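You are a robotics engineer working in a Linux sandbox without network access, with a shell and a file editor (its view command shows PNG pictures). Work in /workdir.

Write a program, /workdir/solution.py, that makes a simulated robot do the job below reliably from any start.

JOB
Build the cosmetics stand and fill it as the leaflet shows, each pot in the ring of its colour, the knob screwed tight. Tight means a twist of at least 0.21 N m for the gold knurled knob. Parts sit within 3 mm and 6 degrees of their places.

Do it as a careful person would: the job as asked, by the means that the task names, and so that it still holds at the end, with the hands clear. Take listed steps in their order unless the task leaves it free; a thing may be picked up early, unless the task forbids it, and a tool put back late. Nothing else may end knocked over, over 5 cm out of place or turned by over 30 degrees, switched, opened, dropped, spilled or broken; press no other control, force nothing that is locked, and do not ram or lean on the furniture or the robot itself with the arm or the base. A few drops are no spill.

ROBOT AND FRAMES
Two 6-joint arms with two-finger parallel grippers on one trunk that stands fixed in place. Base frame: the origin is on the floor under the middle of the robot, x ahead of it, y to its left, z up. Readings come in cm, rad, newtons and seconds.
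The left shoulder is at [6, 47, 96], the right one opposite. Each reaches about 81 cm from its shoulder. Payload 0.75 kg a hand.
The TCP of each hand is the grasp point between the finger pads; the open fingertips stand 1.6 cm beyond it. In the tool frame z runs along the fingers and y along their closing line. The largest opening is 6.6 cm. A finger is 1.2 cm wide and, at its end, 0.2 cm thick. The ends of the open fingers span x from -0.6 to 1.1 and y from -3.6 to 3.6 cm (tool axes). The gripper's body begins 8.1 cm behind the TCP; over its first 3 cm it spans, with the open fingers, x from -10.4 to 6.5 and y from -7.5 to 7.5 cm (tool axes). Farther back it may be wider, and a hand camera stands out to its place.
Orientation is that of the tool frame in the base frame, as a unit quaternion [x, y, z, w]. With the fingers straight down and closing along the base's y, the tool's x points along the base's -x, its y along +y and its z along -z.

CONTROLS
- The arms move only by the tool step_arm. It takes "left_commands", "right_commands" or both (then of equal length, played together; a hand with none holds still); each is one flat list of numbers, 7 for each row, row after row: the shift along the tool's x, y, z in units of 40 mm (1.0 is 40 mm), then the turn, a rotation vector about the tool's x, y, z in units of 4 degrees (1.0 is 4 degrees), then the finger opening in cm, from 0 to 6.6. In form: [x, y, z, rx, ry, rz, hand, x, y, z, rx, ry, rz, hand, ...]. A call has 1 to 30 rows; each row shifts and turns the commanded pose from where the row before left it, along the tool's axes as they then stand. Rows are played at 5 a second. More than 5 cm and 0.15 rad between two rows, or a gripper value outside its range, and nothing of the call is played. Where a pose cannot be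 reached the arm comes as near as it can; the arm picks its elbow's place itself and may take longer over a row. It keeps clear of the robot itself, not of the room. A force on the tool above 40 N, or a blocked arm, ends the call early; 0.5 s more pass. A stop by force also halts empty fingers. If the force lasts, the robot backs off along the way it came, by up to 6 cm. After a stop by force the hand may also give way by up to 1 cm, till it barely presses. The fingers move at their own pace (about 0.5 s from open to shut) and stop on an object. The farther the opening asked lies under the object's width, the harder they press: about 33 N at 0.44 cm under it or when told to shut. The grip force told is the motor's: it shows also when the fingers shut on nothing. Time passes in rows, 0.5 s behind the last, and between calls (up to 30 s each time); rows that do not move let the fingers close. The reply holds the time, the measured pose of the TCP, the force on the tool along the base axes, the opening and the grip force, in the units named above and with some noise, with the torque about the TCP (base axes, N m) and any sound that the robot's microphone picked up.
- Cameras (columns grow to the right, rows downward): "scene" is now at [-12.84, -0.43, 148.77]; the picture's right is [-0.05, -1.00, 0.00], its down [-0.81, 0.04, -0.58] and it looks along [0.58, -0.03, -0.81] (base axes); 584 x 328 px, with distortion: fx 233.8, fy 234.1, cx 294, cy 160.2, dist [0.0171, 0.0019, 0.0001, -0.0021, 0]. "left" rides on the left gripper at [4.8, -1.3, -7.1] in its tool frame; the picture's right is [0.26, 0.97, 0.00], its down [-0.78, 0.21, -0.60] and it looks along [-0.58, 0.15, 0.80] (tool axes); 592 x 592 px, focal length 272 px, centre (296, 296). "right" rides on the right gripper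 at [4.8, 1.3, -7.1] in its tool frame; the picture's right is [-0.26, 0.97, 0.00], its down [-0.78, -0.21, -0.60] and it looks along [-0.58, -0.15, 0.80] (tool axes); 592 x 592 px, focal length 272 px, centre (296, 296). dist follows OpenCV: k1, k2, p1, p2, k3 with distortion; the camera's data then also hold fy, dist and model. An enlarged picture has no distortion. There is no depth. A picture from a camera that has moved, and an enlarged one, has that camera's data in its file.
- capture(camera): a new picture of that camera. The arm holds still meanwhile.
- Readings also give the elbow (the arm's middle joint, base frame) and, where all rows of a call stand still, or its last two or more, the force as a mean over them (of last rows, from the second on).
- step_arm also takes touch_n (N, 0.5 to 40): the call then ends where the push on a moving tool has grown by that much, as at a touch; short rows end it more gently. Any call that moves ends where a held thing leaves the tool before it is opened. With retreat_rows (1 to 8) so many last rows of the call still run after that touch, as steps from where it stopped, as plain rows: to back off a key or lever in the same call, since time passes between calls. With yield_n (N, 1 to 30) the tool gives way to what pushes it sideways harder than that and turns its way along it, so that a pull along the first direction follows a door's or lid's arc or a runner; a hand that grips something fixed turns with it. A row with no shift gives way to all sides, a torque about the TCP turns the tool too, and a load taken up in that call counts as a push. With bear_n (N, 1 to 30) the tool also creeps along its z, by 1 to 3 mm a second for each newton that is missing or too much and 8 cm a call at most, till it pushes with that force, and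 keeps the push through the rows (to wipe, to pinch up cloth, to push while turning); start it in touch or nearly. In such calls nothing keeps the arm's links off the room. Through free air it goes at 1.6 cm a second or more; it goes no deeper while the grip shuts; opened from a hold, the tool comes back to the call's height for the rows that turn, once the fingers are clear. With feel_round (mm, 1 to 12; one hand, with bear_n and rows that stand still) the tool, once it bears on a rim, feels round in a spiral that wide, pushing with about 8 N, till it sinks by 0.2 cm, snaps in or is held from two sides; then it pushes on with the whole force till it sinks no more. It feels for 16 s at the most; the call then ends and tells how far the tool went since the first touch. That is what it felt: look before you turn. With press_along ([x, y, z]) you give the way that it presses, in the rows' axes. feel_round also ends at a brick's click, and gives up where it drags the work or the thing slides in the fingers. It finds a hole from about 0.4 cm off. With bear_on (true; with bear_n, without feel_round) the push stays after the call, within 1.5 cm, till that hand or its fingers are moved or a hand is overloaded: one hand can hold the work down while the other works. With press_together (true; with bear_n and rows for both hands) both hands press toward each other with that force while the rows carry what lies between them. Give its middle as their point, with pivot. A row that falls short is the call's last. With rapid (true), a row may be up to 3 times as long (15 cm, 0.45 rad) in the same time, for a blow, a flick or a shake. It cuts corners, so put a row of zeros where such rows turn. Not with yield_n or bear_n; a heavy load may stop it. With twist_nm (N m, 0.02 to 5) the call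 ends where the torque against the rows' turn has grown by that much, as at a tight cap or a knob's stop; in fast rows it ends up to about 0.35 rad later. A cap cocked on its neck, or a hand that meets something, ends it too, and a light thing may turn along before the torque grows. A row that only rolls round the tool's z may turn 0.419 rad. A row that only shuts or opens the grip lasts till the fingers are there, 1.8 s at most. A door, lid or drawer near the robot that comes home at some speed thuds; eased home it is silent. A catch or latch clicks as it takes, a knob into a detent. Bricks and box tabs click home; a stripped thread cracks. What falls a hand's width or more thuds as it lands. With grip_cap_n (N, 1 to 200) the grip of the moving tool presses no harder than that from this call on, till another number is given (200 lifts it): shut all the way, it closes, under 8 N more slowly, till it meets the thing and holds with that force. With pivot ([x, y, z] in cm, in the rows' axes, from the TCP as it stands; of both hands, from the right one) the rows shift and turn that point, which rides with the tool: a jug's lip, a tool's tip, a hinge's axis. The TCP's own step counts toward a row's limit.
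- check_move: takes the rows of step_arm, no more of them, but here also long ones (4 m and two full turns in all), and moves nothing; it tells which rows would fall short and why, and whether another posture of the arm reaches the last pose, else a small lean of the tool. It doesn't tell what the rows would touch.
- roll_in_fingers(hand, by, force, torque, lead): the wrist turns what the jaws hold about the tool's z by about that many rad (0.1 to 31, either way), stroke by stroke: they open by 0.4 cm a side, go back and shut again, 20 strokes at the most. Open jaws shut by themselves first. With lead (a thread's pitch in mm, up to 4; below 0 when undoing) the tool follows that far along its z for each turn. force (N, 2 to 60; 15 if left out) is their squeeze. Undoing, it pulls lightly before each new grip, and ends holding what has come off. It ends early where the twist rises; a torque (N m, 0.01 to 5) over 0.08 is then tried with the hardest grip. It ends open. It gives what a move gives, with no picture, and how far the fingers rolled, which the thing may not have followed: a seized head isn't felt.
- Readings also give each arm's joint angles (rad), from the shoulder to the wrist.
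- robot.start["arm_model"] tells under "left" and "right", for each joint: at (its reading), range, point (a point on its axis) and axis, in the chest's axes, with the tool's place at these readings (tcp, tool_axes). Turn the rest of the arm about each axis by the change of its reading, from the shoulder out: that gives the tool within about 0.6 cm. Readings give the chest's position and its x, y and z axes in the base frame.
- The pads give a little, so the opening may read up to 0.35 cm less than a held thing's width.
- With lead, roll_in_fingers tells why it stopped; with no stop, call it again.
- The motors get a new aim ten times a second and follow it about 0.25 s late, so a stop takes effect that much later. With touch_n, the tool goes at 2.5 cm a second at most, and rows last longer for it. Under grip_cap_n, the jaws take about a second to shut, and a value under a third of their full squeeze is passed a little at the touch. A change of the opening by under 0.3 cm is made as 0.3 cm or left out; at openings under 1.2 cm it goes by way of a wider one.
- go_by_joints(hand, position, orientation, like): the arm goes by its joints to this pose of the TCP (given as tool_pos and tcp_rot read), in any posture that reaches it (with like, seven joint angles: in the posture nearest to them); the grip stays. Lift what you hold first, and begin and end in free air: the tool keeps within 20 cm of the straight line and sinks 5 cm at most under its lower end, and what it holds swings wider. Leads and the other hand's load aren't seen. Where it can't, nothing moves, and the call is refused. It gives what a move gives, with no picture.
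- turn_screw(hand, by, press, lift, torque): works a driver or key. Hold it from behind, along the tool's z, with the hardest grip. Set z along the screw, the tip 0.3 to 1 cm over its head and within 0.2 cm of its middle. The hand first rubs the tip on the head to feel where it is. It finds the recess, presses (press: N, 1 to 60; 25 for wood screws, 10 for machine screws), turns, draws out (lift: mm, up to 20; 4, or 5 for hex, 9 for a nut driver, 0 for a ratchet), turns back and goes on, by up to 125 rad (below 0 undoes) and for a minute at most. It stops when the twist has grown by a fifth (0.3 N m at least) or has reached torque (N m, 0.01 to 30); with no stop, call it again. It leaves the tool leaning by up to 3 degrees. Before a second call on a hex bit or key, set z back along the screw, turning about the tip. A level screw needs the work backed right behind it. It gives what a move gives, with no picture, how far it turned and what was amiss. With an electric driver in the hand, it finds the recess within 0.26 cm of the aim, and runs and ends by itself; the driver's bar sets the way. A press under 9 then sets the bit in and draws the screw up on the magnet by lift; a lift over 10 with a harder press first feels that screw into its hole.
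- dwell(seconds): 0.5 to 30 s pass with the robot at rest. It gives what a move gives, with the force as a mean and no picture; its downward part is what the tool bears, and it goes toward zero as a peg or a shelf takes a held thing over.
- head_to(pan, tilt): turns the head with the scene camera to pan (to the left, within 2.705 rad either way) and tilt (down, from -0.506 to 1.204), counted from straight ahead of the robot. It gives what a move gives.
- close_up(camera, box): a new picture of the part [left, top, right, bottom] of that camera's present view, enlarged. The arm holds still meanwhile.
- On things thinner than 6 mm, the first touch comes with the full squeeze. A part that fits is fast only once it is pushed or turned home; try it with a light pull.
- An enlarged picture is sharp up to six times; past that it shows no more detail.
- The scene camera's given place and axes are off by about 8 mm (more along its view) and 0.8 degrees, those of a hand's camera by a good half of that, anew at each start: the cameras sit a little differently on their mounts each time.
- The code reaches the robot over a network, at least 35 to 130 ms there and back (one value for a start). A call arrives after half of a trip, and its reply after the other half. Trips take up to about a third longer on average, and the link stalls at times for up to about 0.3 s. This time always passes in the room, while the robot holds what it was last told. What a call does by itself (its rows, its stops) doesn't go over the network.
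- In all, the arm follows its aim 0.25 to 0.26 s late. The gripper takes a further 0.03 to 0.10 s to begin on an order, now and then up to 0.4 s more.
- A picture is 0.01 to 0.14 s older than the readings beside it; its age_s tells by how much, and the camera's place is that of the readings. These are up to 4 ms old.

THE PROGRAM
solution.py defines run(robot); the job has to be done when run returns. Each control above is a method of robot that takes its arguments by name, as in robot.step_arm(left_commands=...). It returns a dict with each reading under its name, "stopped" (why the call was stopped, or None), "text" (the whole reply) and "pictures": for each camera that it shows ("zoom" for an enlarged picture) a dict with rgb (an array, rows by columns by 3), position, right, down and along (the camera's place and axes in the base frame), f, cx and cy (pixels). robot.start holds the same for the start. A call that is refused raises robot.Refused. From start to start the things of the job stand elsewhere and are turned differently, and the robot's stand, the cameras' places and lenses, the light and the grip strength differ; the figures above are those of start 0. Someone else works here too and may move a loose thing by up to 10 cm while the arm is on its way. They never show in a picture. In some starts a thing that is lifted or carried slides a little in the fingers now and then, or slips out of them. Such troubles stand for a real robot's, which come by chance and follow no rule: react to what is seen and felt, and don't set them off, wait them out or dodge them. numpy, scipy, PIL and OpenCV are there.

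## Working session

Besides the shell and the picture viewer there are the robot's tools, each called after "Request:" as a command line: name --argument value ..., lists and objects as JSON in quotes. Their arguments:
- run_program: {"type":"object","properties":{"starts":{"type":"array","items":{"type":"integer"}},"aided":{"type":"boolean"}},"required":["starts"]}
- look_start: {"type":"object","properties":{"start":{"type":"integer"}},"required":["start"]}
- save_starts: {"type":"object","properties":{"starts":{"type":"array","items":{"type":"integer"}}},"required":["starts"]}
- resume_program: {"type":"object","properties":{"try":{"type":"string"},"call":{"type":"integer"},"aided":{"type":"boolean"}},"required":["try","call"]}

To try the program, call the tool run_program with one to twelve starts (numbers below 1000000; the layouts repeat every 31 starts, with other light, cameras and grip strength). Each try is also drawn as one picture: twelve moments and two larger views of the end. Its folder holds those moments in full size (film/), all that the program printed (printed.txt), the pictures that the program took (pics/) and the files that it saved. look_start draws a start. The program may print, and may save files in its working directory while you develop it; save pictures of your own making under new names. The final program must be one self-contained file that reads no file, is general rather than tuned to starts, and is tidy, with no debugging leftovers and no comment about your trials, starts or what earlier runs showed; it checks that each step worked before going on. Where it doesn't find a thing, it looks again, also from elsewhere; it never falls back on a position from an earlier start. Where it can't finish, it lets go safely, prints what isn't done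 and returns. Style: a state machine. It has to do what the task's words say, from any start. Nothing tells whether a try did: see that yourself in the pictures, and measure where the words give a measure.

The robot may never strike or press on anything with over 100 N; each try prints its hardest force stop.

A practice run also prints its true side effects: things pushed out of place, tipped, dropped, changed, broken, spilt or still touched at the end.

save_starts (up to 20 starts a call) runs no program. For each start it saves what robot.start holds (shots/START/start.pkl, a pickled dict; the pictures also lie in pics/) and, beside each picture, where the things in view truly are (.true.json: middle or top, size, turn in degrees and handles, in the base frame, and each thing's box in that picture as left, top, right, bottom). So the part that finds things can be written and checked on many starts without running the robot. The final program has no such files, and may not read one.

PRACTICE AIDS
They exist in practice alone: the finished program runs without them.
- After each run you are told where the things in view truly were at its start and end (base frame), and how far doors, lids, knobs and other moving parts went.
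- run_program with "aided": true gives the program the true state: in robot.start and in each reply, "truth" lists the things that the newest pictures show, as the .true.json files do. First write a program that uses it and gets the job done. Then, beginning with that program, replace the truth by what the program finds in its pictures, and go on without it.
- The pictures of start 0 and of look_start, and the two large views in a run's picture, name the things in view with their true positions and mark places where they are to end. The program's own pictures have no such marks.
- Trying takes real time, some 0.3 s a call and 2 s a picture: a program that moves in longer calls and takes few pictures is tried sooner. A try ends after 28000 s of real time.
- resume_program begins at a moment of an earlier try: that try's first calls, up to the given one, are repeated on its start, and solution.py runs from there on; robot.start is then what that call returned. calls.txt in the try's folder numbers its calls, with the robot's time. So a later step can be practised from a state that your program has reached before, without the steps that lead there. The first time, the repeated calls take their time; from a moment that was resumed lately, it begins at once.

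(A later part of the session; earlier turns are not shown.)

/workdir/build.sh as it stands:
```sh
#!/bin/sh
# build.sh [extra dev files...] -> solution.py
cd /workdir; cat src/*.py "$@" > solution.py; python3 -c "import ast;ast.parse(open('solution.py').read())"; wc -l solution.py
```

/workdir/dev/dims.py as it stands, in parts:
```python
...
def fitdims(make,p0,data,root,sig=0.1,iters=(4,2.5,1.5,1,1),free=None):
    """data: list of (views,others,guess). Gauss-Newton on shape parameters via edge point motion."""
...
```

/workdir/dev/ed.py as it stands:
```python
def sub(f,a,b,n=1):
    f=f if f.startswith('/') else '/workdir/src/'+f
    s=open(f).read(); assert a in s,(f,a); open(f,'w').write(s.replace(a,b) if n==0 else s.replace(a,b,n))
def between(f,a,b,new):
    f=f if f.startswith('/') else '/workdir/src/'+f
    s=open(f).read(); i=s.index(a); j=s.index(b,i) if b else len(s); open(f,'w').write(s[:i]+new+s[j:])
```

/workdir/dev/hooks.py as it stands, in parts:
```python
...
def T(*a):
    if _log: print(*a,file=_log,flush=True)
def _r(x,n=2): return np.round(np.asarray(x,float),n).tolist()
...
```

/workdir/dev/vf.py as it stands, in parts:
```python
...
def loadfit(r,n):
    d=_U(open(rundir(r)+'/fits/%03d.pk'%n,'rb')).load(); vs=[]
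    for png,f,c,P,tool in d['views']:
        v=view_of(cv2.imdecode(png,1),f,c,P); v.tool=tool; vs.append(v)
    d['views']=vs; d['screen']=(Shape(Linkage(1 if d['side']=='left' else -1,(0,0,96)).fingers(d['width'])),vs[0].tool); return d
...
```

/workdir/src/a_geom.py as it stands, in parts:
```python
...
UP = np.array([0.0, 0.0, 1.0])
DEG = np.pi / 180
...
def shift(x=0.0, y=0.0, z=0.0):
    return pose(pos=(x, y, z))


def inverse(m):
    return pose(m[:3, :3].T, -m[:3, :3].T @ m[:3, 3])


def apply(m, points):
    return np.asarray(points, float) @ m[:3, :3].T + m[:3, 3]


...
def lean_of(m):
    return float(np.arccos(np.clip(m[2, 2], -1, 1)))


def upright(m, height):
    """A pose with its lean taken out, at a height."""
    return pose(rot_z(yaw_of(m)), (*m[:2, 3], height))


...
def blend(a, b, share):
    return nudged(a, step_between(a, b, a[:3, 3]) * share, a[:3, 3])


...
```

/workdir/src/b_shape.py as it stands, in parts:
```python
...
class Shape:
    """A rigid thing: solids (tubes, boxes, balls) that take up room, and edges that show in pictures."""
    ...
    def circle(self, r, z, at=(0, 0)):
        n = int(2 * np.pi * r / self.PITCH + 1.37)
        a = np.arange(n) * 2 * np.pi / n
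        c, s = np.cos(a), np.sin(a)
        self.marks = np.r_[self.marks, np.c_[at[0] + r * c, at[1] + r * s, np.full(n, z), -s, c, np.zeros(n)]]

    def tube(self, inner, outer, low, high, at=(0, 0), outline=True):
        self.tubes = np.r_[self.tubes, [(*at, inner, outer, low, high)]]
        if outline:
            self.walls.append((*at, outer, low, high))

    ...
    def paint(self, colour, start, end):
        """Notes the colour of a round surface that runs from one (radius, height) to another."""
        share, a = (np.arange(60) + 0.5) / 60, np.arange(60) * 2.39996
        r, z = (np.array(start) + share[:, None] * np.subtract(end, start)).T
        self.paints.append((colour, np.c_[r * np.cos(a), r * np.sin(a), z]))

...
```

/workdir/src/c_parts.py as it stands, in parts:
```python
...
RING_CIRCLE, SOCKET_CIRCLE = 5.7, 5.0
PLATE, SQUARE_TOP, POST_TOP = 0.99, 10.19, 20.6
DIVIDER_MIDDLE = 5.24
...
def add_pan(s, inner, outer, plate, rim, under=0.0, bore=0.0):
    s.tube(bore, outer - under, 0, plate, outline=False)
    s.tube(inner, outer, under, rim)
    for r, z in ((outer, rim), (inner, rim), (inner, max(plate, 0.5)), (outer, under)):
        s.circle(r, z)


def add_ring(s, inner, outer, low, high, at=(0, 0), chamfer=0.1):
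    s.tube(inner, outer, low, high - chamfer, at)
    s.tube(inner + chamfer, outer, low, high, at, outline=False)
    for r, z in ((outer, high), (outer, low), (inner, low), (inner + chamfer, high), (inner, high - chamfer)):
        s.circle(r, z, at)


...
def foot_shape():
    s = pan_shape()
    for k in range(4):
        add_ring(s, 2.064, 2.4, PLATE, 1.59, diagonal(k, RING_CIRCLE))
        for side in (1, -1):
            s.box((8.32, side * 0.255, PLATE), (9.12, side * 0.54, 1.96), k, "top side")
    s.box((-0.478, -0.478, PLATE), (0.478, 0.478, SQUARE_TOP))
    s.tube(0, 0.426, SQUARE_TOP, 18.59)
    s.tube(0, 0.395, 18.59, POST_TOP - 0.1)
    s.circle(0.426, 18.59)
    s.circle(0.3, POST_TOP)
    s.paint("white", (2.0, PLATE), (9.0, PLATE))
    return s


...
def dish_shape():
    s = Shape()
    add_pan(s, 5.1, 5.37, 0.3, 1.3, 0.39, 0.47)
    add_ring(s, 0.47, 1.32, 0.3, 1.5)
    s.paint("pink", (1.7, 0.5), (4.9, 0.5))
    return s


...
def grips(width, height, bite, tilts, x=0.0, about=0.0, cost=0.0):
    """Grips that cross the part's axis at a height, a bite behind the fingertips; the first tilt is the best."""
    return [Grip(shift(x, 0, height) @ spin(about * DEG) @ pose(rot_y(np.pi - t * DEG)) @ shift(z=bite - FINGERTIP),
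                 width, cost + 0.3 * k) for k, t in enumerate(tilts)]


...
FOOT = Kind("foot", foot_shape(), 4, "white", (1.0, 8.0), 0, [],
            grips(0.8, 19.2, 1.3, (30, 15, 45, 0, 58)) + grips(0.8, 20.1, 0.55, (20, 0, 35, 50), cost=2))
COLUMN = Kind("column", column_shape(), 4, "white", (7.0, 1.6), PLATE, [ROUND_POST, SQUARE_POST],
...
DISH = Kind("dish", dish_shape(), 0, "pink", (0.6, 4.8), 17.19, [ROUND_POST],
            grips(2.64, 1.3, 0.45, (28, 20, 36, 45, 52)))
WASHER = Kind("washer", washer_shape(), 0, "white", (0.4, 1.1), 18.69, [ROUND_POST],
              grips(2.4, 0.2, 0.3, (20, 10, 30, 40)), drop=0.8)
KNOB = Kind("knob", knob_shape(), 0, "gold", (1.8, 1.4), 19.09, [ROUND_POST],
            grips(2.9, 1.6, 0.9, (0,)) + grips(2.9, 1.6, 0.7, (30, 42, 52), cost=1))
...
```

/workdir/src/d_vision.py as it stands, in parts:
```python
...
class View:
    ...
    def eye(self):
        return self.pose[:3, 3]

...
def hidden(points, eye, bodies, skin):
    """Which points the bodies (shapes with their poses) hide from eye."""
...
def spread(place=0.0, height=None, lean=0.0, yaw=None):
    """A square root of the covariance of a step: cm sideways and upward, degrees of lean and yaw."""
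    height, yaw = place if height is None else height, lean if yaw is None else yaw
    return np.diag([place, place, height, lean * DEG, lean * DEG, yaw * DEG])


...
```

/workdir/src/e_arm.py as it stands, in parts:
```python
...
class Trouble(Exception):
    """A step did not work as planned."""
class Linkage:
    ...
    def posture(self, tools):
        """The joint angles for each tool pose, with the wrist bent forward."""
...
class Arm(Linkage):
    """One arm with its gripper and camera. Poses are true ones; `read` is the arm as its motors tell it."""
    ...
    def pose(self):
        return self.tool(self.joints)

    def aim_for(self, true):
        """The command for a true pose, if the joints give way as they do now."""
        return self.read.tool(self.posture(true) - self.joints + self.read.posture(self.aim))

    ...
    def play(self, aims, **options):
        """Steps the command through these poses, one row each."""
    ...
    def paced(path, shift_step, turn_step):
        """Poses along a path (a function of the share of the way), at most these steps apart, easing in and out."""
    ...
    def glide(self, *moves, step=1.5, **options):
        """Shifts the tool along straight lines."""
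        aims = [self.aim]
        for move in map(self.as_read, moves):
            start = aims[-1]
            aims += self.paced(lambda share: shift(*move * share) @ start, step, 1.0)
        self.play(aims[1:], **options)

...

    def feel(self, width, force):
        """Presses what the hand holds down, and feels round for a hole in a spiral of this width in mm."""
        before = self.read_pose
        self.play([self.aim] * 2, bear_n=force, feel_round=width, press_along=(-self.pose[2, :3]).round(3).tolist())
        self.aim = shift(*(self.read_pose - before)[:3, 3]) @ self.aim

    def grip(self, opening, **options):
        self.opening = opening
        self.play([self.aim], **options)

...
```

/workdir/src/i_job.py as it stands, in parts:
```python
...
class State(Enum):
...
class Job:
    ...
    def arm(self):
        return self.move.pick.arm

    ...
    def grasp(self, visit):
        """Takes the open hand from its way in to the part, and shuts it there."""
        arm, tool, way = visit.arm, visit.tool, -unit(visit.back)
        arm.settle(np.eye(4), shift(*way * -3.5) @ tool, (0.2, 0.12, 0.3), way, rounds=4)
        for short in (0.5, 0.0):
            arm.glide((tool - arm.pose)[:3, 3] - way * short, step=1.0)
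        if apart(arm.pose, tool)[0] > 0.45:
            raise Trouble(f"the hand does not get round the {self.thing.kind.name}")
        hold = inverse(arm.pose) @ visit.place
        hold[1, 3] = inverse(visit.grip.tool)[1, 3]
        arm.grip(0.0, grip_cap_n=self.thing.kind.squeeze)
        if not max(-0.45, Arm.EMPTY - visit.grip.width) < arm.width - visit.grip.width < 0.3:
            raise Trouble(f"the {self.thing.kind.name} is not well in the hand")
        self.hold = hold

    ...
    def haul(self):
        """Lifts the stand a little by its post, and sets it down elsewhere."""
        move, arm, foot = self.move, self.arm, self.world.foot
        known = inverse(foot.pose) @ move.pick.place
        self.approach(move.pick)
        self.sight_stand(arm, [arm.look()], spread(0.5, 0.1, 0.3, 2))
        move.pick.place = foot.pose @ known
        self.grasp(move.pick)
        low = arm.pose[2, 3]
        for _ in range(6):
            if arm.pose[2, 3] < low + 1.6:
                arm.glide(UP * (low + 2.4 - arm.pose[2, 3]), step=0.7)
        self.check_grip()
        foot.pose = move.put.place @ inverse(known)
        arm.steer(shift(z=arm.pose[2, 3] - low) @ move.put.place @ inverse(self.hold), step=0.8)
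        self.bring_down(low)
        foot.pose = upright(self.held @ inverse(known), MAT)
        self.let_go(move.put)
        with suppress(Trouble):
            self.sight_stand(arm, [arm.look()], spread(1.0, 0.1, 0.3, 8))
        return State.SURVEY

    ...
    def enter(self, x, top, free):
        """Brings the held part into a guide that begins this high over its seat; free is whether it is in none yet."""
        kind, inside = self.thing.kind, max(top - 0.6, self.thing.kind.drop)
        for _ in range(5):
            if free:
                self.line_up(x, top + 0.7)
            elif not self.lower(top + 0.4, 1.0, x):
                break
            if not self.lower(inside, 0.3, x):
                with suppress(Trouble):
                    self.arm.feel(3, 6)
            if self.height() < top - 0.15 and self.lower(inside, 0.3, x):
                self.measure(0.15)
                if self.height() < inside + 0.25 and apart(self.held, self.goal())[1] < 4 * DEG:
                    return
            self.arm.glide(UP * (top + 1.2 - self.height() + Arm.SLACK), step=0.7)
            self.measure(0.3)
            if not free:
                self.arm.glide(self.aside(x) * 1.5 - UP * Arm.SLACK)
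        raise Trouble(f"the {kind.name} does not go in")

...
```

```bash
cd /workdir; cat runs/024_start0/trace.txt | cut -c1-220; cat runs/024_start0/printed.txt | tail -20
```

```text
resumed /workdir/runs/023_start0/snap/0830_INSERT.pk time 1160.8
INSERT c830 t1161 real18 
   fit001 washer m0.83 n315 moved [-0.07, 0.05, -0.16] [1.2, 0.2, -0.0] doubt mm [0.26, 0.22, 0.22]
   fit002 foot m0.83 n1104 moved [0.02, -0.02, -0.06] [-0.1, -0.1, 0.2] doubt mm [0.22, 0.21, 0.1]
   settle True rounds 3 miss [-0.03, 0.05, 0.1] [0.4, 0.0, -0.4]
   fit003 washer m0.85 n316 moved [0.0, -0.0, -0.0] [-0.0, 0.0, 0.0] doubt mm [0.24, 0.21, 0.2]
   fit004 foot m0.82 n1046 moved [-0.0, -0.02, 0.04] [-0.1, -0.1, 0.2] doubt mm [0.2, 0.2, 0.07]
   glide c838 [0.0, 0.0, -1.38] got [0.11, -0.06, -0.71] F [4.0, -7.0, 10.0] w 2.17 rel goal [0.21, 0.1, 1.94] [0.3, -0.7, -0.0]
   feel c839 t1177 rel goal [-0.44, -0.05, 0.33] [0.1, -1.2, 0.0] F [-4.0, 6.0, -1.0]  | stopped in row 2 (left hand): it sank and bears again, or is held from two sides; the commanded pose is now the measured one
   fit005 washer m0.88 n236 moved [-0.01, 0.01, 0.02] [1.9, 1.6, -0.0] doubt mm [0.27, 0.23, 0.21]
   fit006 foot m0.75 n1117 moved [-0.19, 0.2, 0.06] [0.3, 0.0, -0.9] doubt mm [0.17, 0.14, 0.06]
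RELEASE c841 t1177 real66 
   grip 4.0 -> 4.0 0.0 tool moved [-0.06, 0.1, 0.0]
   glide c843 [-2.03, 2.8, 6.79] got [-2.03, 2.26, 6.08] F [10.0, -13.0, 1.0] w 4.0 
   fit007 foot m0.85 n1352 moved [-0.02, -0.06, -0.07] [-0.2, 0.0, 0.4] doubt mm [0.22, 0.2, 0.11]
   fit008 washer m0.87 n247 moved [-0.09, 0.15, 0.06] [-0.5, -0.2, 0.0] doubt mm [0.33, 0.33, 0.45]
   fit009 washer m0.92 n169 moved [0.0, 0.1, 0.03] [-0.2, -0.3, 0.0] doubt mm [0.25, 0.24, 0.34]
SURVEY c845 t1182 real77 
CHOOSE c852 t1186 real81 
HAUL c852 t1186 real82 HAUL r20 to (44,-18) +0
   fit010 foot m0.82 n896 moved [-0.08, 0.02, -0.05] [-0.5, 0.1, -0.1] doubt mm [0.24, 0.23, 0.29]
   settle True rounds 3 miss [-0.05, -0.06, -0.1] [-0.0, -0.0, 0.1]
   glide c858 [0.58, 0.83, -2.93] got [0.6, 0.8, -2.87] F [0.0, 1.0, 4.0] w 2.42 
   glide c859 [0.09, 0.17, -0.53] got [0.07, 0.08, -0.87] F [-7.0, -8.0, -0.0] w 2.42 
   grip 0.0 -> 2.17 33.1 tool moved [0.01, 0.06, -0.01]
  TROUBLE the foot is not well in the hand
RECOVER c860 t1201 real91 
END c860 t1201 real91
haul: the foot is not well in the hand
not done: 1 x knob
```

```bash
cd /workdir/dev; cat core.py | head -60; grep -n -A8 "^RELEASE" ../runs/022_start0/trace.txt ../runs/023_start0/trace.txt | cut -c1-170 | head -40; python3 vf.py 024 7 10
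```

```text
import glob as _g
for _f in sorted(_g.glob('/workdir/src/*.py')):
    exec(compile(open(_f).read(),_f,'exec'),globals())
import pickle
def load(f): return pickle.load(open(f,'rb'))
def overlay(view,bodies,others=(),spacing=4,col=(255,0,255),im=None,scale=1):
    if im is None:
        im=(255*(view.rgb/255.)**0.8).astype(np.uint8)
        if scale!=1: im=cv2.resize(im,None,fx=scale,fy=scale,interpolation=cv2.INTER_CUBIC)
    p,t=visible_edges(view,bodies,others,spacing)
    if len(p):
        for u in view.project(p)[0]:
            u=(u+0.5)*scale-0.5
            cv2.circle(im,(int(u[0]*16),int(u[1]*16)),12,col,-1,cv2.LINE_AA,4)
    return im
def sheet(ims,f,cols=3,w=None):
    if w: ims=[cv2.resize(i,(w,int(i.shape[0]*w/i.shape[1])),interpolation=cv2.INTER_AREA) for i in ims]
    H=max(i.shape[0] for i in ims); W=max(i.shape[1] for i in ims)
    M=np.zeros(((len(ims)+cols-1)//cols*H,min(cols,len(ims))*W,3),np.uint8)
    for k,i in enumerate(ims): M[k//cols*H:k//cols*H+i.shape[0],k%cols*W:k%cols*W+i.shape[1]]=i
    cv2.imwrite(f,M[...,::-1])
def label(im,t):
    cv2.putText(im,t,(4,16),0,0.55,(0,0,0),3); cv2.putText(im,t,(4,16),0,0.55,(255,255,0),1); return im
def view_of(rgb,f,centre,P):
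    return View(dict(rgb=rgb,f=f,cx=centre[0]+.5,cy=centre[1]+.5,right=P[:3,0],down=P[:3,1],along=P[:3,2],position=P[:3,3]))
np.set_printoptions(suppress=True,linewidth=170)
../runs/022_start0/trace.txt:26:RELEASE c810 t1134 real713 
../runs/022_start0/trace.txt-27-   grip 4.24 -> 4.28 0.1 tool moved [0.01, 0.05, -0.05]
../runs/022_start0/trace.txt-28-   glide c812 [-1.88, 2.69, 6.89] got [-1.87, 2.14, 5.27] F [10.0, -11.0, -1.0] w 4.28 
../runs/022_start0/trace.txt-29-   fit010 foot m0.77 n1204 moved [-0.03, 0.02, -0.02] [0.1, 0.1, -0.1] doubt mm [0.15, 0.13, 0.16]
../runs/022_start0/trace.txt-30-   fit011 dish m0.91 n1259 moved [0.03, 0.02, -0.08] [-0.2, -0.2, -0.0] doubt mm [0.05, 0.05, 0.09]
../runs/022_start0/trace.txt-31-   fit012 dish m0.90 n1245 moved [0.02, 0.03, -0.06] [-0.3, -0.2, -0.0] doubt mm [0.05, 0.05, 0.08]
../runs/022_start0/trace.txt-32-SURVEY c814 t1138 real723 
../runs/022_start0/trace.txt-33-CHOOSE c821 t1143 real729 
../runs/022_start0/trace.txt-34-  TROUBLE there is no way to move the washer
```

View /workdir/v/a.png

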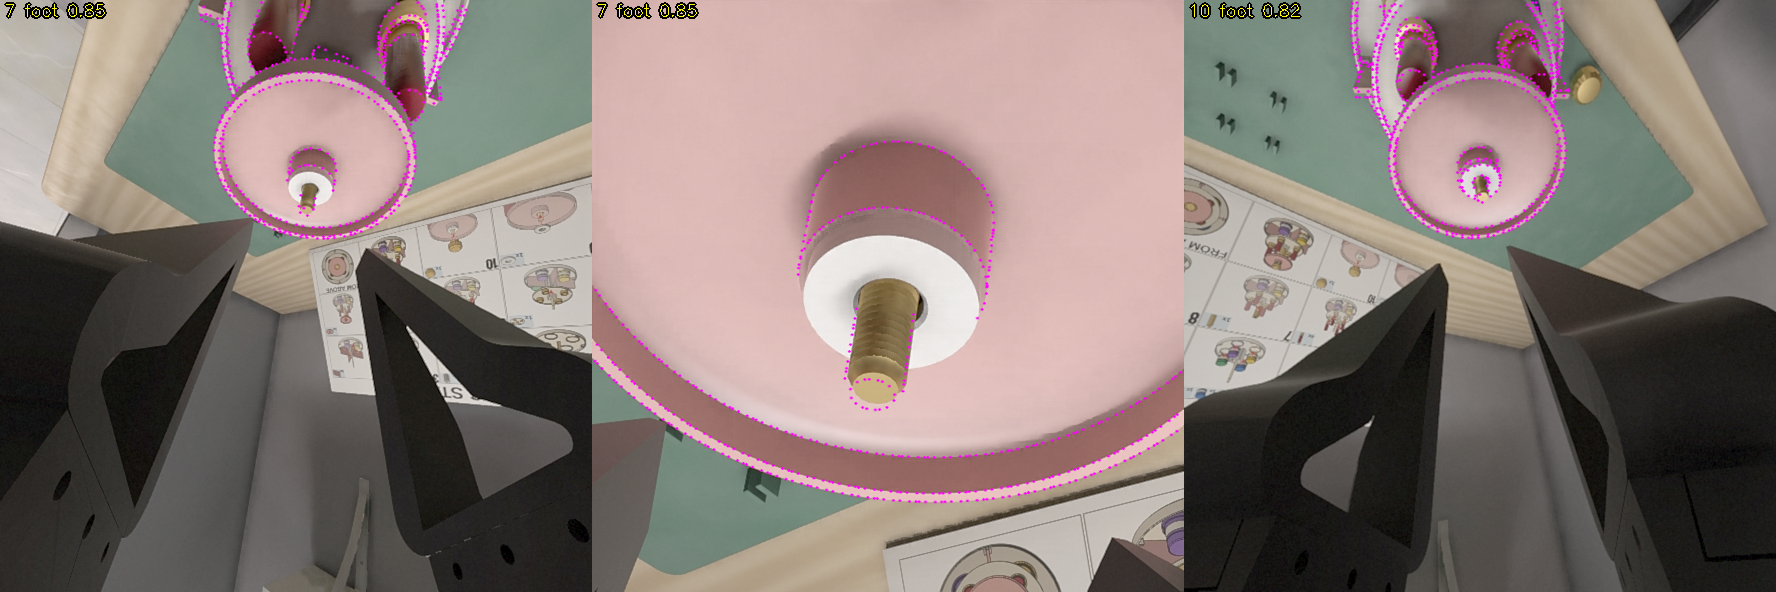

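```bash
cd /workdir/dev; cat > d5.py <<'E'
from dims import *
class Comp:
    def __init__(s,bodies): s.b=bodies; s.bounds=np.array([[-10,-10,0],[10,10,21.]])
    def edges(s,eye):
        o=[]
        for sh,m in s.b:
            e=sh.edges(apply(inverse(m),eye)); o.append(np.c_[apply(m,e[:,:3]),e[:,3:]@m[:3,:3].T])
        return np.concatenate(o)
    def hides(s,p,eye,skin=0.02): return hidden(p,eye,s.b,skin)
D=[loadfit('024',n) for n in (7,10)]
D0=[loadfit('024',2),loadfit('023',5),loadfit('023',31),loadfit('022',10)]
rest=[(s,m) for s,m in D[0]['bodies'] if s is not DISH.shape and s is not FOOT.shape]
low=foot_shape(); low.marks=low.marks[low.marks[:,2]<11]; low.walls=[w for w in low.walls if w[-1]<11]
def mk(washer):
  def make(ro,ri,rim,under,hr,hub,plate,top,ch,pr,tr,wz,dx,dy):
    s=Shape(); s.tube(0.47,ro-.4,0,plate-.05,outline=False); s.tube(ri,ro,under,rim)
    for r,z in((ro,rim),(ri,rim),(ro,under),(hr,hub),(hr,plate)): s.circle(r,z)
    s.tube(.47,hr,plate,hub)
    p=Shape(); p.tube(0,pr,18.6,top-ch); p.circle(pr,top-ch); p.circle(tr,top); p.tube(0,tr,top-ch,top,outline=False)
    b=rest+[(low,np.eye(4)),(s,shift(dx,dy,17.19)),(p,np.eye(4))]
    return Comp(b)
  return make
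W=WASHER.shape
data=[(d['views'],d['others']+[d['screen']]+[(W,d['pose']@shift(z=18.75))],upright(d['pose'],75)) for d in D]+[(d['views'],d['others']+[d['screen']],upright(d['pose'],75)) for d in D0]
p0=[5.37,5.1,1.3,.39,1.32,1.5,.3,20.6,.15,.395,.3,18.7,0,0]
p,poses=fitdims(mk(0),p0,data,spread(.3,.1,.2,2),iters=(5,4,3,2,1.5,1,1))
for P,(_,_,g) in zip(poses,data): print(P[:3,3].round(2),(P-g)[:3,3].round(2),round(lean_of(P)/DEG,2))
E
time python3 d5.py
```

```text
p [ 5.314  5.051  1.353  0.447  1.302  1.551  0.351 20.525  0.153  0.398  0.297 18.7    0.06  -0.027] sd [0.011 0.01  0.02  0.024 0.003 0.02  0.023 0.014 0.01  0.002 0.005 0.1   0.018 0.004]
[44.53 -1.18 75.05] [ 0.01 -0.01  0.05] 0.07
[44.46 -1.14 75.01] [0.03 0.02 0.01] 0.11
[44.78 -1.34 75.01] [ 0.04 -0.04  0.01] 0.03
[44.77 -1.33 75.05] [ 0.01 -0.01  0.05] 0.02
[44.95 -1.62 75.04] [ 0.   -0.    0.04] 0.02
[44.74 -1.33 75.03] [ 0.04 -0.04  0.03] 0.07
real	0m14.860s
user	0m15.427s
sys	0m0.111s
```

```bash
cd /workdir/dev; cat > e1.py <<'E'
from ed import *
sub('c_parts.py','0.99, 10.19, 20.6','0.99, 10.19, 20.58')
sub('c_parts.py','''    s.tube(0, 0.395, 18.59, POST_TOP - 0.1)
    s.circle(0.426, 18.59)
    s.circle(0.3, POST_TOP)
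''','''    s.tube(0, 0.398, 18.59, POST_TOP - 0.13)
    s.tube(0, 0.3, 18.59, POST_TOP, outline=False)
    for r, z in ((0.426, 18.59), (0.398, POST_TOP - 0.13), (0.3, POST_TOP)):
        s.circle(r, z)
''')
sub('c_parts.py','''    add_pan(s, 5.1, 5.37, 0.3, 1.3, 0.39, 0.47)
    add_ring(s, 0.47, 1.32, 0.3, 1.5)
    s.paint("pink", (1.7, 0.5), (4.9, 0.5))''','''    add_pan(s, 5.045, 5.305, 0.39, 1.39, 0.48, 0.47)
    add_ring(s, 0.47, 1.3, 0.39, 1.59)
    s.paint("pink", (1.7, 0.6), (4.85, 0.6))''')
sub('c_parts.py','grips(2.64, 1.3, 0.45','grips(2.6, 1.4, 0.45')
sub('c_parts.py','(0.4, 1.1), 18.69','(0.4, 1.1), 18.79')
sub('c_parts.py','(1.8, 1.4), 19.09','(1.8, 1.4), 19.19')
sub('c_parts.py','grips(0.8, 20.1, 0.55, (20, 0, 35, 50), cost=2)','grips(0.8, 20.2, 0.5, (15, 0, 30, 45), cost=2)')
sub('c_parts.py','drop=0.8)','drop=0.7)')
between('e_arm.py','    def feel(','    def grip(','''    def lift(self, by, step=1.0):
        """Raises the tool by at least about this much, however far the command lies under it."""
        height = self.pose[2, 3] + by
        for _ in range(4):
            if self.pose[2, 3] < height - 0.3:
                self.glide(UP * (height - self.pose[2, 3] + 0.6 * self.SLACK), step=step)

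    def feel(self, width, force):
        """Presses what the hand holds down, and feels round for a hole in a spiral of this width in mm."""
        with suppress(Trouble):
            self.play([self.aim] * 2, bear_n=force, feel_round=width, press_along=(-self.pose[2, :3]).round(3).tolist())

''')
sub('i_job.py','''        for short in (0.5, 0.0):
            arm.glide((tool - arm.pose)[:3, 3] - way * short, step=1.0)
''','''        for short, step in ((0.9, 1.0), (0.3, 0.35), (0.0, 0.35)):
            left = (tool - arm.pose)[:3, 3]
            if left @ way > short + 0.1:
                arm.glide(left - way * short, step=step)
''')
sub('i_job.py','''        for _ in range(6):
            if arm.pose[2, 3] < low + 1.6:
                arm.glide(UP * (low + 2.4 - arm.pose[2, 3]), step=0.7)
''','''        arm.lift(1.9, step=0.7)
''')
sub('i_job.py','''                with suppress(Trouble):
                    self.arm.feel(3, 6)
''','''                self.arm.feel(3, 6)
''')
sub('i_job.py','''self.arm.glide(UP * (top + 1.2 - self.height() + Arm.SLACK), step=0.7)''','''self.arm.lift(top + 1.2 - self.height(), step=0.7)''')
E
python3 e1.py; cat > opt.py <<'E'
def _p(job):
    for t in job.world.parts:
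        if t.seat is not None and t.kind in (WASHER,DISH): t.seat=shift(z=t.kind.level)
OPT=dict(resume='/workdir/runs/024_start0/snap/0845_SURVEY.pk',patch=_p,stop=lambda j,s: s is State.SCREW or s is State.RECOVER)
E
cd ..; ./build.sh dev/hooks.py
```

```text
2399 solution.py
```

Request:
resume_program --try "024_start0" --call 845

```text
start 0: the program ran to its end; ended at 1204 s after 19 calls; force stops 1, the hardest at 40 N; side effects: tiers foot is still touched; picture: runs/025_start0/film.png
truly, at the start (base frame, cm): cream stand foot middle [53.0, 0.8, 85.3], turned -90.0 degrees; grooved cream column middle [33.5, -10.9, 77.5], turned -56.0 degrees; small green pot middle [42.1, -43.9, 76.1], turned -174.0 degrees; pink divider middle [60.0, -14.2, 78.0], turned 0.0 degrees; red lipstick middle [34.4, -23.0, 77.6], turned -51.0 degrees; small blue pot middle [39.8, -32.1, 77.1], turned -166.0 degrees; pink divider middle [60.0, -18.2, 78.0], turned 0.0 degrees; red lipstick middle [53.4, -21.6, 78.6], turned 158.0 degrees; small yellow pot middle [37.0, 1.3, 77.1], turned 24.0 degrees; pink divider middle [60.0, -22.2, 78.0], turned 0.0 degrees; red lipstick middle [62.3, -41.4, 77.6], turned 100.0 degrees; small purple pot middle [50.0, -28.5, 77.1], turned -101.0 degrees; pink divider middle [60.0, -26.2, 78.0], turned 0.0 degrees; red lipstick middle [42.0, -21.3, 78.6], turned -35.0 degrees; cream lipstick tray middle [64.0, 33.4, 76.3], turned 35.0 degrees; gold spacer middle [53.3, -11.7, 78.3], turned -80.0 degrees
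truly, at the end (base frame, cm): cream stand foot middle [44.1, -2.9, 85.3], turned 36.0 degrees; small green pot middle [44.9, 2.8, 78.1], turned -59.0 degrees; pink divider middle [40.8, 1.5, 79.0], turned -53.0 degrees; red lipstick middle [44.8, 2.1, 87.1], turned 57.0 degrees; small blue pot middle [38.4, -2.1, 78.1], turned -99.0 degrees; pink divider middle [39.6, -6.1, 79.0], turned 37.0 degrees; red lipstick middle [49.0, -3.6, 87.1], turned -45.0 degrees; small yellow pot middle [43.2, -8.5, 78.1], turned 165.0 degrees; pink divider middle [47.2, -7.2, 79.0], turned 128.0 degrees; red lipstick middle [39.2, -2.2, 87.1], turned -179.0 degrees; pink divider middle [48.3, 0.2, 79.0], turned -143.0 degrees; red lipstick middle [43.4, -7.9, 87.1], turned 137.0 degrees; cream lipstick tray middle [44.1, -2.9, 84.3], turned 37.0 degrees; pink top dish middle [44.1, -2.9, 93.0], turned -147.0 degrees; white knob washer middle [44.1, -2.9, 94.0], turned -53.0 degrees; gold knurled knob middle [37.9, 10.6, 76.3], turned 162.0 degrees
haul: the right arm stopped: stopped in row 6 (right hand): the force on the tool passed its limit at 40 N (the readings are from after the stop); the commanded pose is now the measured one
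not done: 1 x knob
```

```bash
cd /workdir; cat runs/025_start0/trace.txt | cut -c1-200; tail -8 runs/025_start0/calls.txt | cut -c1-250; grep -h -B12 "TROUBLE the .* arm stopped" runs/02[0-3]*/trace.txt | cut -c1-170
```

```text
resumed /workdir/runs/024_start0/snap/0845_SURVEY.pk time 1179.9
SURVEY c845 t1180 real43 
CHOOSE c852 t1183 real48 
HAUL c852 t1183 real48 HAUL r30 to (44,-18) +0
   fit001 foot m0.82 n834 moved [0.18, -0.2, 0.03] [-0.4, -0.0, 0.3] doubt mm [0.36, 0.22, 0.28]
   settle True rounds 3 miss [0.01, -0.09, 0.08] [0.1, -0.3, -0.3]
   glide c858 [0.97, 0.83, -2.18] got [0.93, 0.78, -2.02] F [-8.0, -11.0, -0.0] w 2.42 
   glide c859 [0.28, 0.22, -0.67] got [0.37, 0.28, -0.59] F [-8.0, -11.0, -1.0] w 2.42 
   glide c860 [0.03, 0.03, -0.34] got [0.07, 0.14, -0.17] F [-3.0, -7.0, 2.0] w 2.42 
   grip 0.0 -> 0.71 33.1 tool moved [0.04, -0.01, -0.07]
   glide c862 [0.0, 0.0, 2.5] got [-0.3, -0.36, 0.36] F [-9.0, -13.0, -14.0] w 0.71 
   glide c863 [0.0, 0.0, 2.14] got [0.06, 0.1, 1.68] F [-8.0, -10.0, -15.0] w 0.71 
  TROUBLE the right arm stopped: stopped in row 6 (right hand): the force on the tool passed its limit at 40 N (the readings are from after the stop); the commanded pose is now the measured one
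RECOVER c864 t1204 real76 
END c864 t1204 real76
857 1193.5 s step_arm
858 1195.1 s step_arm
859 1196.8 s step_arm
860 1197.6 s step_arm
861 1198.6 s step_arm
862 1200.5 s step_arm
863 1202.3 s step_arm
864 1204.0 s step_arm
   fit099 lipstick m0.81 n281 moved [0.08, 0.01, 0.03] [-0.1, -0.1, 0.0] doubt mm [0.15, 0.24, 0.24]
   fit100 lipstick m0.81 n281 moved [0.06, -0.03, 0.0] [-0.1, -0.0, -0.0] doubt mm [0.13, 0.21, 0.2]
SURVEY c686 t953 real759 
CHOOSE c693 t958 real766 
HAUL c693 t958 real768 HAUL r30 to (44,-4) +30
   fit101 foot m0.79 n931 moved [-0.05, -0.0, 0.01] [-0.0, -0.1, 0.1] doubt mm [0.24, 0.17, 0.28]
   settle True rounds 2 miss [0.01, -0.03, 0.07] [0.0, -0.3, -0.2]
   glide c698 [1.13, 0.96, -2.52] got [1.27, 0.87, -2.51] F [-8.0, -10.0, -1.0] w 2.39 
   glide c699 [0.06, 0.25, -0.44] got [0.11, 0.18, -0.42] F [-7.0, -12.0, -0.0] w 2.39 
   grip 0.0 -> 0.81 33.5 tool moved [-0.03, 0.1, 0.04]
   glide c701 [0.0, 0.0, 2.4] got [-0.16, -0.27, 0.62] F [-10.0, -14.0, -12.0] w 0.81 
   glide c702 [0.0, 0.0, 1.78] got [0.03, 0.09, 1.35] F [-8.0, -11.0, -13.0] w 0.81 
  TROUBLE the right arm stopped: stopped in row 6 (right hand): the force on the tool passed its limit at 40 N (the readings are from after the stop); the commanded pose 
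```

```bash
cd /workdir; cat > dev/x1.py <<'E'
def run(robot):
    print(robot.start['text'][-1500:])
    r=robot.capture(camera='right'); r=robot.close_up(camera='scene',box=[200,60,400,220])
E
./build.sh dev/x1.py
```

```text
2288 solution.py
```

Request:
resume_program --try "025_start0" --call 864

```text
start 0: the program ran to its end; ended at 1204 s after 2 calls; force stops 1, the hardest at 40 N; side effects: tiers foot is still touched; picture: runs/026_start0/film.png
truly, at the start (base frame, cm): cream stand foot middle [53.0, 0.8, 85.3], turned -90.0 degrees; grooved cream column middle [33.5, -10.9, 77.5], turned -56.0 degrees; small green pot middle [42.1, -43.9, 76.1], turned -174.0 degrees; pink divider middle [60.0, -14.2, 78.0], turned 0.0 degrees; red lipstick middle [34.4, -23.0, 77.6], turned -51.0 degrees; small blue pot middle [39.8, -32.1, 77.1], turned -166.0 degrees; pink divider middle [60.0, -18.2, 78.0], turned 0.0 degrees; red lipstick middle [53.4, -21.6, 78.6], turned 158.0 degrees; small yellow pot middle [37.0, 1.3, 77.1], turned 24.0 degrees; pink divider middle [60.0, -22.2, 78.0], turned 0.0 degrees; red lipstick middle [62.3, -41.4, 77.6], turned 100.0 degrees; small purple pot middle [50.0, -28.5, 77.1], turned -101.0 degrees; pink divider middle [60.0, -26.2, 78.0], turned 0.0 degrees; red lipstick middle [42.0, -21.3, 78.6], turned -35.0 degrees; cream lipstick tray middle [64.0, 33.4, 76.3], turned 35.0 degrees; gold spacer middle [53.3, -11.7, 78.3], turned -80.0 degrees
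truly, at the end (base frame, cm): cream stand foot middle [44.1, -2.9, 85.3], turned 36.0 degrees; small green pot middle [44.9, 2.8, 78.1], turned -59.0 degrees; pink divider middle [40.8, 1.5, 79.0], turned -53.0 degrees; red lipstick middle [44.8, 2.1, 87.1], turned 57.0 degrees; small blue pot middle [38.4, -2.1, 78.1], turned -99.0 degrees; pink divider middle [39.6, -6.1, 79.0], turned 37.0 degrees; small yellow pot middle [43.2, -8.5, 78.1], turned 165.0 degrees; red lipstick middle [39.2, -2.2, 87.1], turned -179.0 degrees; pink divider middle [48.3, 0.2, 79.0], turned -143.0 degrees; red lipstick middle [43.4, -7.9, 87.1], turned 137.0 degrees; cream lipstick tray middle [44.1, -2.9, 84.3], turned 37.0 degrees; gold spacer middle [44.1, -2.9, 88.9], turned -58.0 degrees; pink top dish middle [44.1, -2.9, 93.0], turned -147.0 degrees; white knob washer middle [44.1, -2.9, 94.0], turned -53.0 degrees; gold knurled knob middle [37.9, 10.6, 76.3], turned 162.0 degrees; green parts board middle [51.5, 0.8, 75.2], turned -90.0 degrees
time: 1204.0
left_tool_pos: [24.18, 39.21, 109.9]
left_tcp_rot: [0.002, 1.0, 0.006, 0.015]
left_wrist_force: [0.0, -0.3, -0.2]
left_wrist_torque: [0.01, 0.12, -0.01]
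left_gripper_width: 4.0
left_grip_force: 0.0
left_joint angles: [0.426, -0.538, 0.0, 1.939, -0.023, 1.719, 0.419]
left_elbow: [-3.3, 51.19, 124.8]
right_tool_pos: [43.67, -2.71, 96.44]
right_tcp_rot: [-0.298, 0.926, 0.051, 0.227]
right_wrist_force: [-9.7, -13.5, -5.5]
right_wrist_torque: [0.37, -0.02, 0.06]
right_gripper_width: 0.71
right_grip_force: 32.9
right_joint angles: [0.925, 0.52, 0.0, 1.211, -0.209, 0.984, 0.38]
right_elbow: [18.1, -31.01, 119.1]
right joints allow a turn about the tool's z of: [2.618, -3.316]
chest position: [-0.01, -0.01, 96.0]
chest axes: [[1.0, 0.0, 0.0], [0.0, 1.0, 0.0001], [0.0, -0.0001, 1.0]]
head pan, tilt: [0.0, 0.902]
stops so far: 2, the hardest at 40 N
stopped in row 6 (right hand): the force on the tool passed its limit at 40 N (the readings are from after the stop); the commanded pose is now the measured one
```

```bash
cd /workdir; cat > dev/opt.py <<'E'
def _p(job):
    for t in job.world.parts:
        if t.seat is not None and t.kind in (WASHER,DISH): t.seat=shift(z=t.kind.level)
    def steer(self,target,step=2.0):
        start=self.pose
        aims=self.paced(lambda share: self.aim_for(blend(start, target, share)), step, 0.04 * step)
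        for k in range(0,len(aims),2):
            self.play(aims[k:k+2]); L=self.robot.last
            T('   row',k,_r(self.pose[:3,3]),'lag mrad',_r((self.read.posture(self.aim)-self.read.posture(self.read_pose))*1000,0),'F',_r(L[self.side+'_wrist_force'],0),_r(L[self.side+'_wrist_torque']),self.width)
    Arm.steer=steer
OPT=dict(resume='/workdir/runs/024_start0/snap/0845_SURVEY.pk',patch=_p,stop=lambda j,s: s is State.SCREW or s is State.RECOVER)
E
./build.sh dev/hooks.py
```

```text
2399 solution.py
```

Request:
resume_program --try "024_start0" --call 845

```text
start 0: the program ran to its end; ended at 1203 s after 20 calls; force stops 1, the hardest at 40 N; side effects: tiers foot is still touched; picture: runs/027_start0/film.png
truly, at the start (base frame, cm): cream stand foot middle [53.0, 0.8, 85.3], turned -90.0 degrees; grooved cream column middle [33.5, -10.9, 77.5], turned -56.0 degrees; small green pot middle [42.1, -43.9, 76.1], turned -174.0 degrees; pink divider middle [60.0, -14.2, 78.0], turned 0.0 degrees; red lipstick middle [34.4, -23.0, 77.6], turned -51.0 degrees; small blue pot middle [39.8, -32.1, 77.1], turned -166.0 degrees; pink divider middle [60.0, -18.2, 78.0], turned 0.0 degrees; red lipstick middle [53.4, -21.6, 78.6], turned 158.0 degrees; small yellow pot middle [37.0, 1.3, 77.1], turned 24.0 degrees; pink divider middle [60.0, -22.2, 78.0], turned 0.0 degrees; red lipstick middle [62.3, -41.4, 77.6], turned 100.0 degrees; small purple pot middle [50.0, -28.5, 77.1], turned -101.0 degrees; pink divider middle [60.0, -26.2, 78.0], turned 0.0 degrees; red lipstick middle [42.0, -21.3, 78.6], turned -35.0 degrees; cream lipstick tray middle [64.0, 33.4, 76.3], turned 35.0 degrees; gold spacer middle [53.3, -11.7, 78.3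], turned -80.0 degrees
truly, at the end (base frame, cm): cream stand foot middle [44.0, -3.6, 85.3], turned 37.0 degrees; small green pot middle [44.8, 2.1, 78.1], turned -59.0 degrees; pink divider middle [40.7, 0.8, 79.0], turned -52.0 degrees; red lipstick middle [44.7, 1.3, 87.1], turned 58.0 degrees; small blue pot middle [38.3, -2.9, 78.1], turned -99.0 degrees; pink divider middle [39.5, -6.9, 79.0], turned 38.0 degrees; small yellow pot middle [43.1, -9.2, 78.1], turned 165.0 degrees; red lipstick middle [39.1, -3.0, 87.1], turned -178.0 degrees; pink divider middle [48.2, -0.5, 79.0], turned -142.0 degrees; red lipstick middle [43.3, -8.6, 87.1], turned 137.0 degrees; cream lipstick tray middle [44.0, -3.7, 84.3], turned 37.0 degrees; pink top dish middle [44.0, -3.6, 93.0], turned -147.0 degrees; white knob washer middle [44.0, -3.7, 94.0], turned -52.0 degrees; gold knurled knob middle [37.9, 10.6, 76.3], turned 162.0 degrees; green parts board middle [51.5, 0.8, 75.2], turned -90.0 degrees; small yellow t-shirt middle [54.1, 0.7, 70.3], its own corners (two of the hem, then the upper outer ends) [[31.0, 17.4, 70.3], [31.0, -15.9, 70.3], [65.6, -24.5, 70.4], [65.6, 26.0, 70.4]], the middle of its top edge [74.4, 0.7, 70.3], 100% lying open
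haul: the right arm stopped: stopped in row 2 (right hand): the force on the tool passed its limit at 40 N (the readings are from after the stop); the commanded pose is now the measured one
not done: 1 x knob
```

```bash
cd /workdir; cat runs/027_start0/trace.txt | cut -c1-200
```

```text
resumed /workdir/runs/024_start0/snap/0845_SURVEY.pk time 1179.9
SURVEY c845 t1180 real0 
CHOOSE c852 t1183 real5 
HAUL c852 t1183 real5 HAUL r30 to (44,-18) +0
   fit001 foot m0.82 n804 moved [0.21, -0.19, 0.05] [-0.4, -0.0, 0.3] doubt mm [0.4, 0.23, 0.28]
   settle True rounds 2 miss [-0.02, -0.09, 0.02] [0.3, 0.0, -0.2]
   glide c857 [0.97, 0.82, -2.25] got [1.01, 0.8, -2.19] F [-7.0, -10.0, -1.0] w 2.42 
   glide c858 [0.21, 0.21, -0.57] got [0.26, 0.22, -0.61] F [-7.0, -11.0, -0.0] w 2.42 
   glide c859 [0.07, 0.08, -0.23] got [0.06, 0.08, -0.24] F [-8.0, -10.0, -1.0] w 2.42 
   grip 0.0 -> 0.71 33.2 tool moved [0.04, 0.05, 0.0]
   glide c861 [0.0, 0.0, 2.5] got [-0.25, -0.26, 0.85] F [-13.0, -16.0, -12.0] w 0.71 
   glide c862 [0.0, 0.0, 1.65] got [0.0, 0.03, 1.22] F [-10.0, -13.0, -14.0] w 0.71 
   row 0 [44.29, -2.35, 97.34] lag mrad [3.0, -43.0, -2.0, -13.0, -9.0, 24.0] F [11.0, 16.0, -8.0] [-0.29, 0.05, -0.04] 0.71
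   row 2 [44.05, -3.49, 96.31] lag mrad [-5.0, -68.0, 10.0, -16.0, -13.0, 24.0] F [20.0, 29.0, -8.0] [-0.2, 0.1, -0.01] 0.71
  TROUBLE the right arm stopped: stopped in row 2 (right hand): the force on the tool passed its limit at 40 N (the readings are from after the stop); the commanded pose is now the measured one
RECOVER c865 t1203 real38 
END c865 t1203 real38
```

```bash
cd /workdir; cat > dev/opt.py <<'E'
def _p(job):
    for t in job.world.parts:
        if t.seat is not None and t.kind in (WASHER,DISH): t.seat=shift(z=t.kind.level)
    pl=Arm.play
    def play(self,aims,**k):
        try: pl(self,aims,**k)
        finally:
            L=self.robot.last
            T('     play',len(aims),_r(self.pose[:3,3]),'q',_r(np.delete(L[self.side+'_joint angles'],2),3),'lag',_r((self.read.posture(self.aim)-self.read.posture(self.read_pose))*1000,0),'F',_r(L[self.side+'_wrist_force'],0),_r(L[self.side+'_wrist_torque']))
    Arm.play=play
    def steer(self,target,step=2.0):
        start=self.pose
        self.play([self.aim]*5)
        aims=self.paced(lambda share: self.aim_for(blend(start, target, share)), 0.3, 0.04 * step)
        for k in range(0,14):
            self.play(aims[k:k+1])
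        raise Trouble('x')
    Arm.steer=steer
OPT=dict(resume='/workdir/runs/024_start0/snap/0845_SURVEY.pk',patch=_p,stop=lambda j,s: s is State.SCREW or s is State.RECOVER)
E
./build.sh dev/hooks.py; for r in 017 019 020 021 022; do grep -A9 "^HAUL" runs/${r}_start0/trace.txt | grep -E "HAUL|glide|TROUBLE" | cut -c1-120 | grep -vE "w [12]\."; done
```

```text
2399 solution.py
HAUL c176 t248 real266 HAUL l45 to (44,-1) -90
   glide c184 [0.0, 0.0, 1.3] got [-0.15, 0.16, 0.09] F [-12.0, 17.0, -7.0] w 0.81 
   glide c185 [0.0, 0.0, 1.21] got [0.04, -0.03, 0.73] F [-10.0, 12.0, -8.0] w 0.81 
   glide c188 [0.0, 0.0, -1.69] got [0.14, -0.07, -1.06] F [2.0, -2.0, -0.0] w 0.81 
   glide c189 [0.0, 0.0, -0.63] got [0.12, -0.15, -0.11] F [6.0, -5.0, 4.0] w 0.81 
HAUL c402 t552 real149 HAUL r30 to (45,-1) -105
   glide c410 [0.0, 0.0, 1.2] got [-0.1, -0.1, 0.06] F [-18.0, -16.0, -10.0] w 0.81 
   glide c411 [0.0, 0.0, 1.14] got [-0.08, 0.06, 1.01] F [-18.0, -17.0, -12.0] w 0.81 
   glide c414 [0.0, 0.0, -0.86] got [0.09, 0.12, -0.39] F [1.0, 0.0, -2.0] w 0.81 
   glide c415 [0.0, 0.0, -0.4] got [0.08, 0.1, -0.31] F [4.0, 6.0, 1.0] w 0.81 
HAUL c473 t659 real285 HAUL r30 to (44,-1) -90
   glide c481 [0.0, 0.0, 2.4] got [-0.21, -0.02, 0.87] F [-13.0, -12.0, -10.0] w 0.81 
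   glide c482 [0.0, 0.0, 1.53] got [0.01, 0.01, 1.29] F [-11.0, -10.0, -12.0] w 0.81 
   glide c485 [0.0, 0.0, -2.5] got [0.12, 0.1, -1.91] F [0.0, -0.0, -2.0] w 0.81 
   glide c486 [0.0, 0.0, -0.4] got [0.03, 0.06, -0.19] F [1.0, 1.0, -0.0] w 0.81 
HAUL c693 t958 real768 HAUL r30 to (44,-4) +30
   glide c701 [0.0, 0.0, 2.4] got [-0.16, -0.27, 0.62] F [-10.0, -14.0, -12.0] w 0.81 
   glide c702 [0.0, 0.0, 1.78] got [0.03, 0.09, 1.35] F [-8.0, -11.0, -13.0] w 0.81 
  TROUBLE the right arm stopped: stopped in row 6 (right hand): the force on the tool passed its limit at 40 N (the read
```

Request:
resume_program --try "024_start0" --call 845

```text
start 0: the program ran to its end; ended at 1210 s after 27 calls; force stops 1, the hardest at 40 N; side effects: tiers foot is still touched; picture: runs/028_start0/film.png
truly, at the start (base frame, cm): cream stand foot middle [53.0, 0.8, 85.3], turned -90.0 degrees; grooved cream column middle [33.5, -10.9, 77.5], turned -56.0 degrees; small green pot middle [42.1, -43.9, 76.1], turned -174.0 degrees; pink divider middle [60.0, -14.2, 78.0], turned 0.0 degrees; red lipstick middle [34.4, -23.0, 77.6], turned -51.0 degrees; small blue pot middle [39.8, -32.1, 77.1], turned -166.0 degrees; pink divider middle [60.0, -18.2, 78.0], turned 0.0 degrees; red lipstick middle [53.4, -21.6, 78.6], turned 158.0 degrees; small yellow pot middle [37.0, 1.3, 77.1], turned 24.0 degrees; pink divider middle [60.0, -22.2, 78.0], turned 0.0 degrees; red lipstick middle [62.3, -41.4, 77.6], turned 100.0 degrees; small purple pot middle [50.0, -28.5, 77.1], turned -101.0 degrees; pink divider middle [60.0, -26.2, 78.0], turned 0.0 degrees; red lipstick middle [42.0, -21.3, 78.6], turned -35.0 degrees; cream lipstick tray middle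 [64.0, 33.4, 76.3], turned 35.0 degrees; gold spacer middle [53.3, -11.7, 78.3], turned -80.0 degrees
truly, at the end (base frame, cm): cream stand foot middle [43.8, -2.9, 85.3], turned 36.0 degrees; small green pot middle [44.7, 2.8, 78.1], turned -59.0 degrees; pink divider middle [40.6, 1.5, 79.0], turned -53.0 degrees; red lipstick middle [44.6, 2.0, 87.1], turned 57.0 degrees; small blue pot middle [38.2, -2.1, 78.1], turned -99.0 degrees; pink divider middle [39.4, -6.1, 79.0], turned 37.0 degrees; small yellow pot middle [43.0, -8.5, 78.1], turned 165.0 degrees; red lipstick middle [39.0, -2.2, 87.1], turned -179.0 degrees; pink divider middle [48.1, 0.2, 79.0], turned -143.0 degrees; red lipstick middle [43.1, -7.9, 87.1], turned 137.0 degrees; cream lipstick tray middle [43.9, -2.9, 84.3], turned 37.0 degrees; pink top dish middle [43.9, -2.9, 93.0], turned -147.0 degrees; white knob washer middle [43.9, -2.9, 94.0], turned -53.0 degrees; gold knurled knob middle [37.9, 10.6, 76.3], turned 162.0 degrees; green parts board middle [51.5, 0.8, 75.2], turned -90.0 degrees; small yellow t-shirt middle [54.1, 0.7, 70.3], its own corners (two of the hem, then the upper outer ends) [[31.0, 17.4, 70.3], [31.0, -15.9, 70.3], [65.6, -24.5, 70.4], [65.6, 26.0, 70.4]], the middle of its top edge [74.4, 0.7, 70.3], 100% lying open
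haul: the right arm stopped: stopped in row 1 (right hand): the force on the tool passed its limit at 40 N (the readings are from after the stop); the commanded pose is now the measured one
not done: 1 x knob
```

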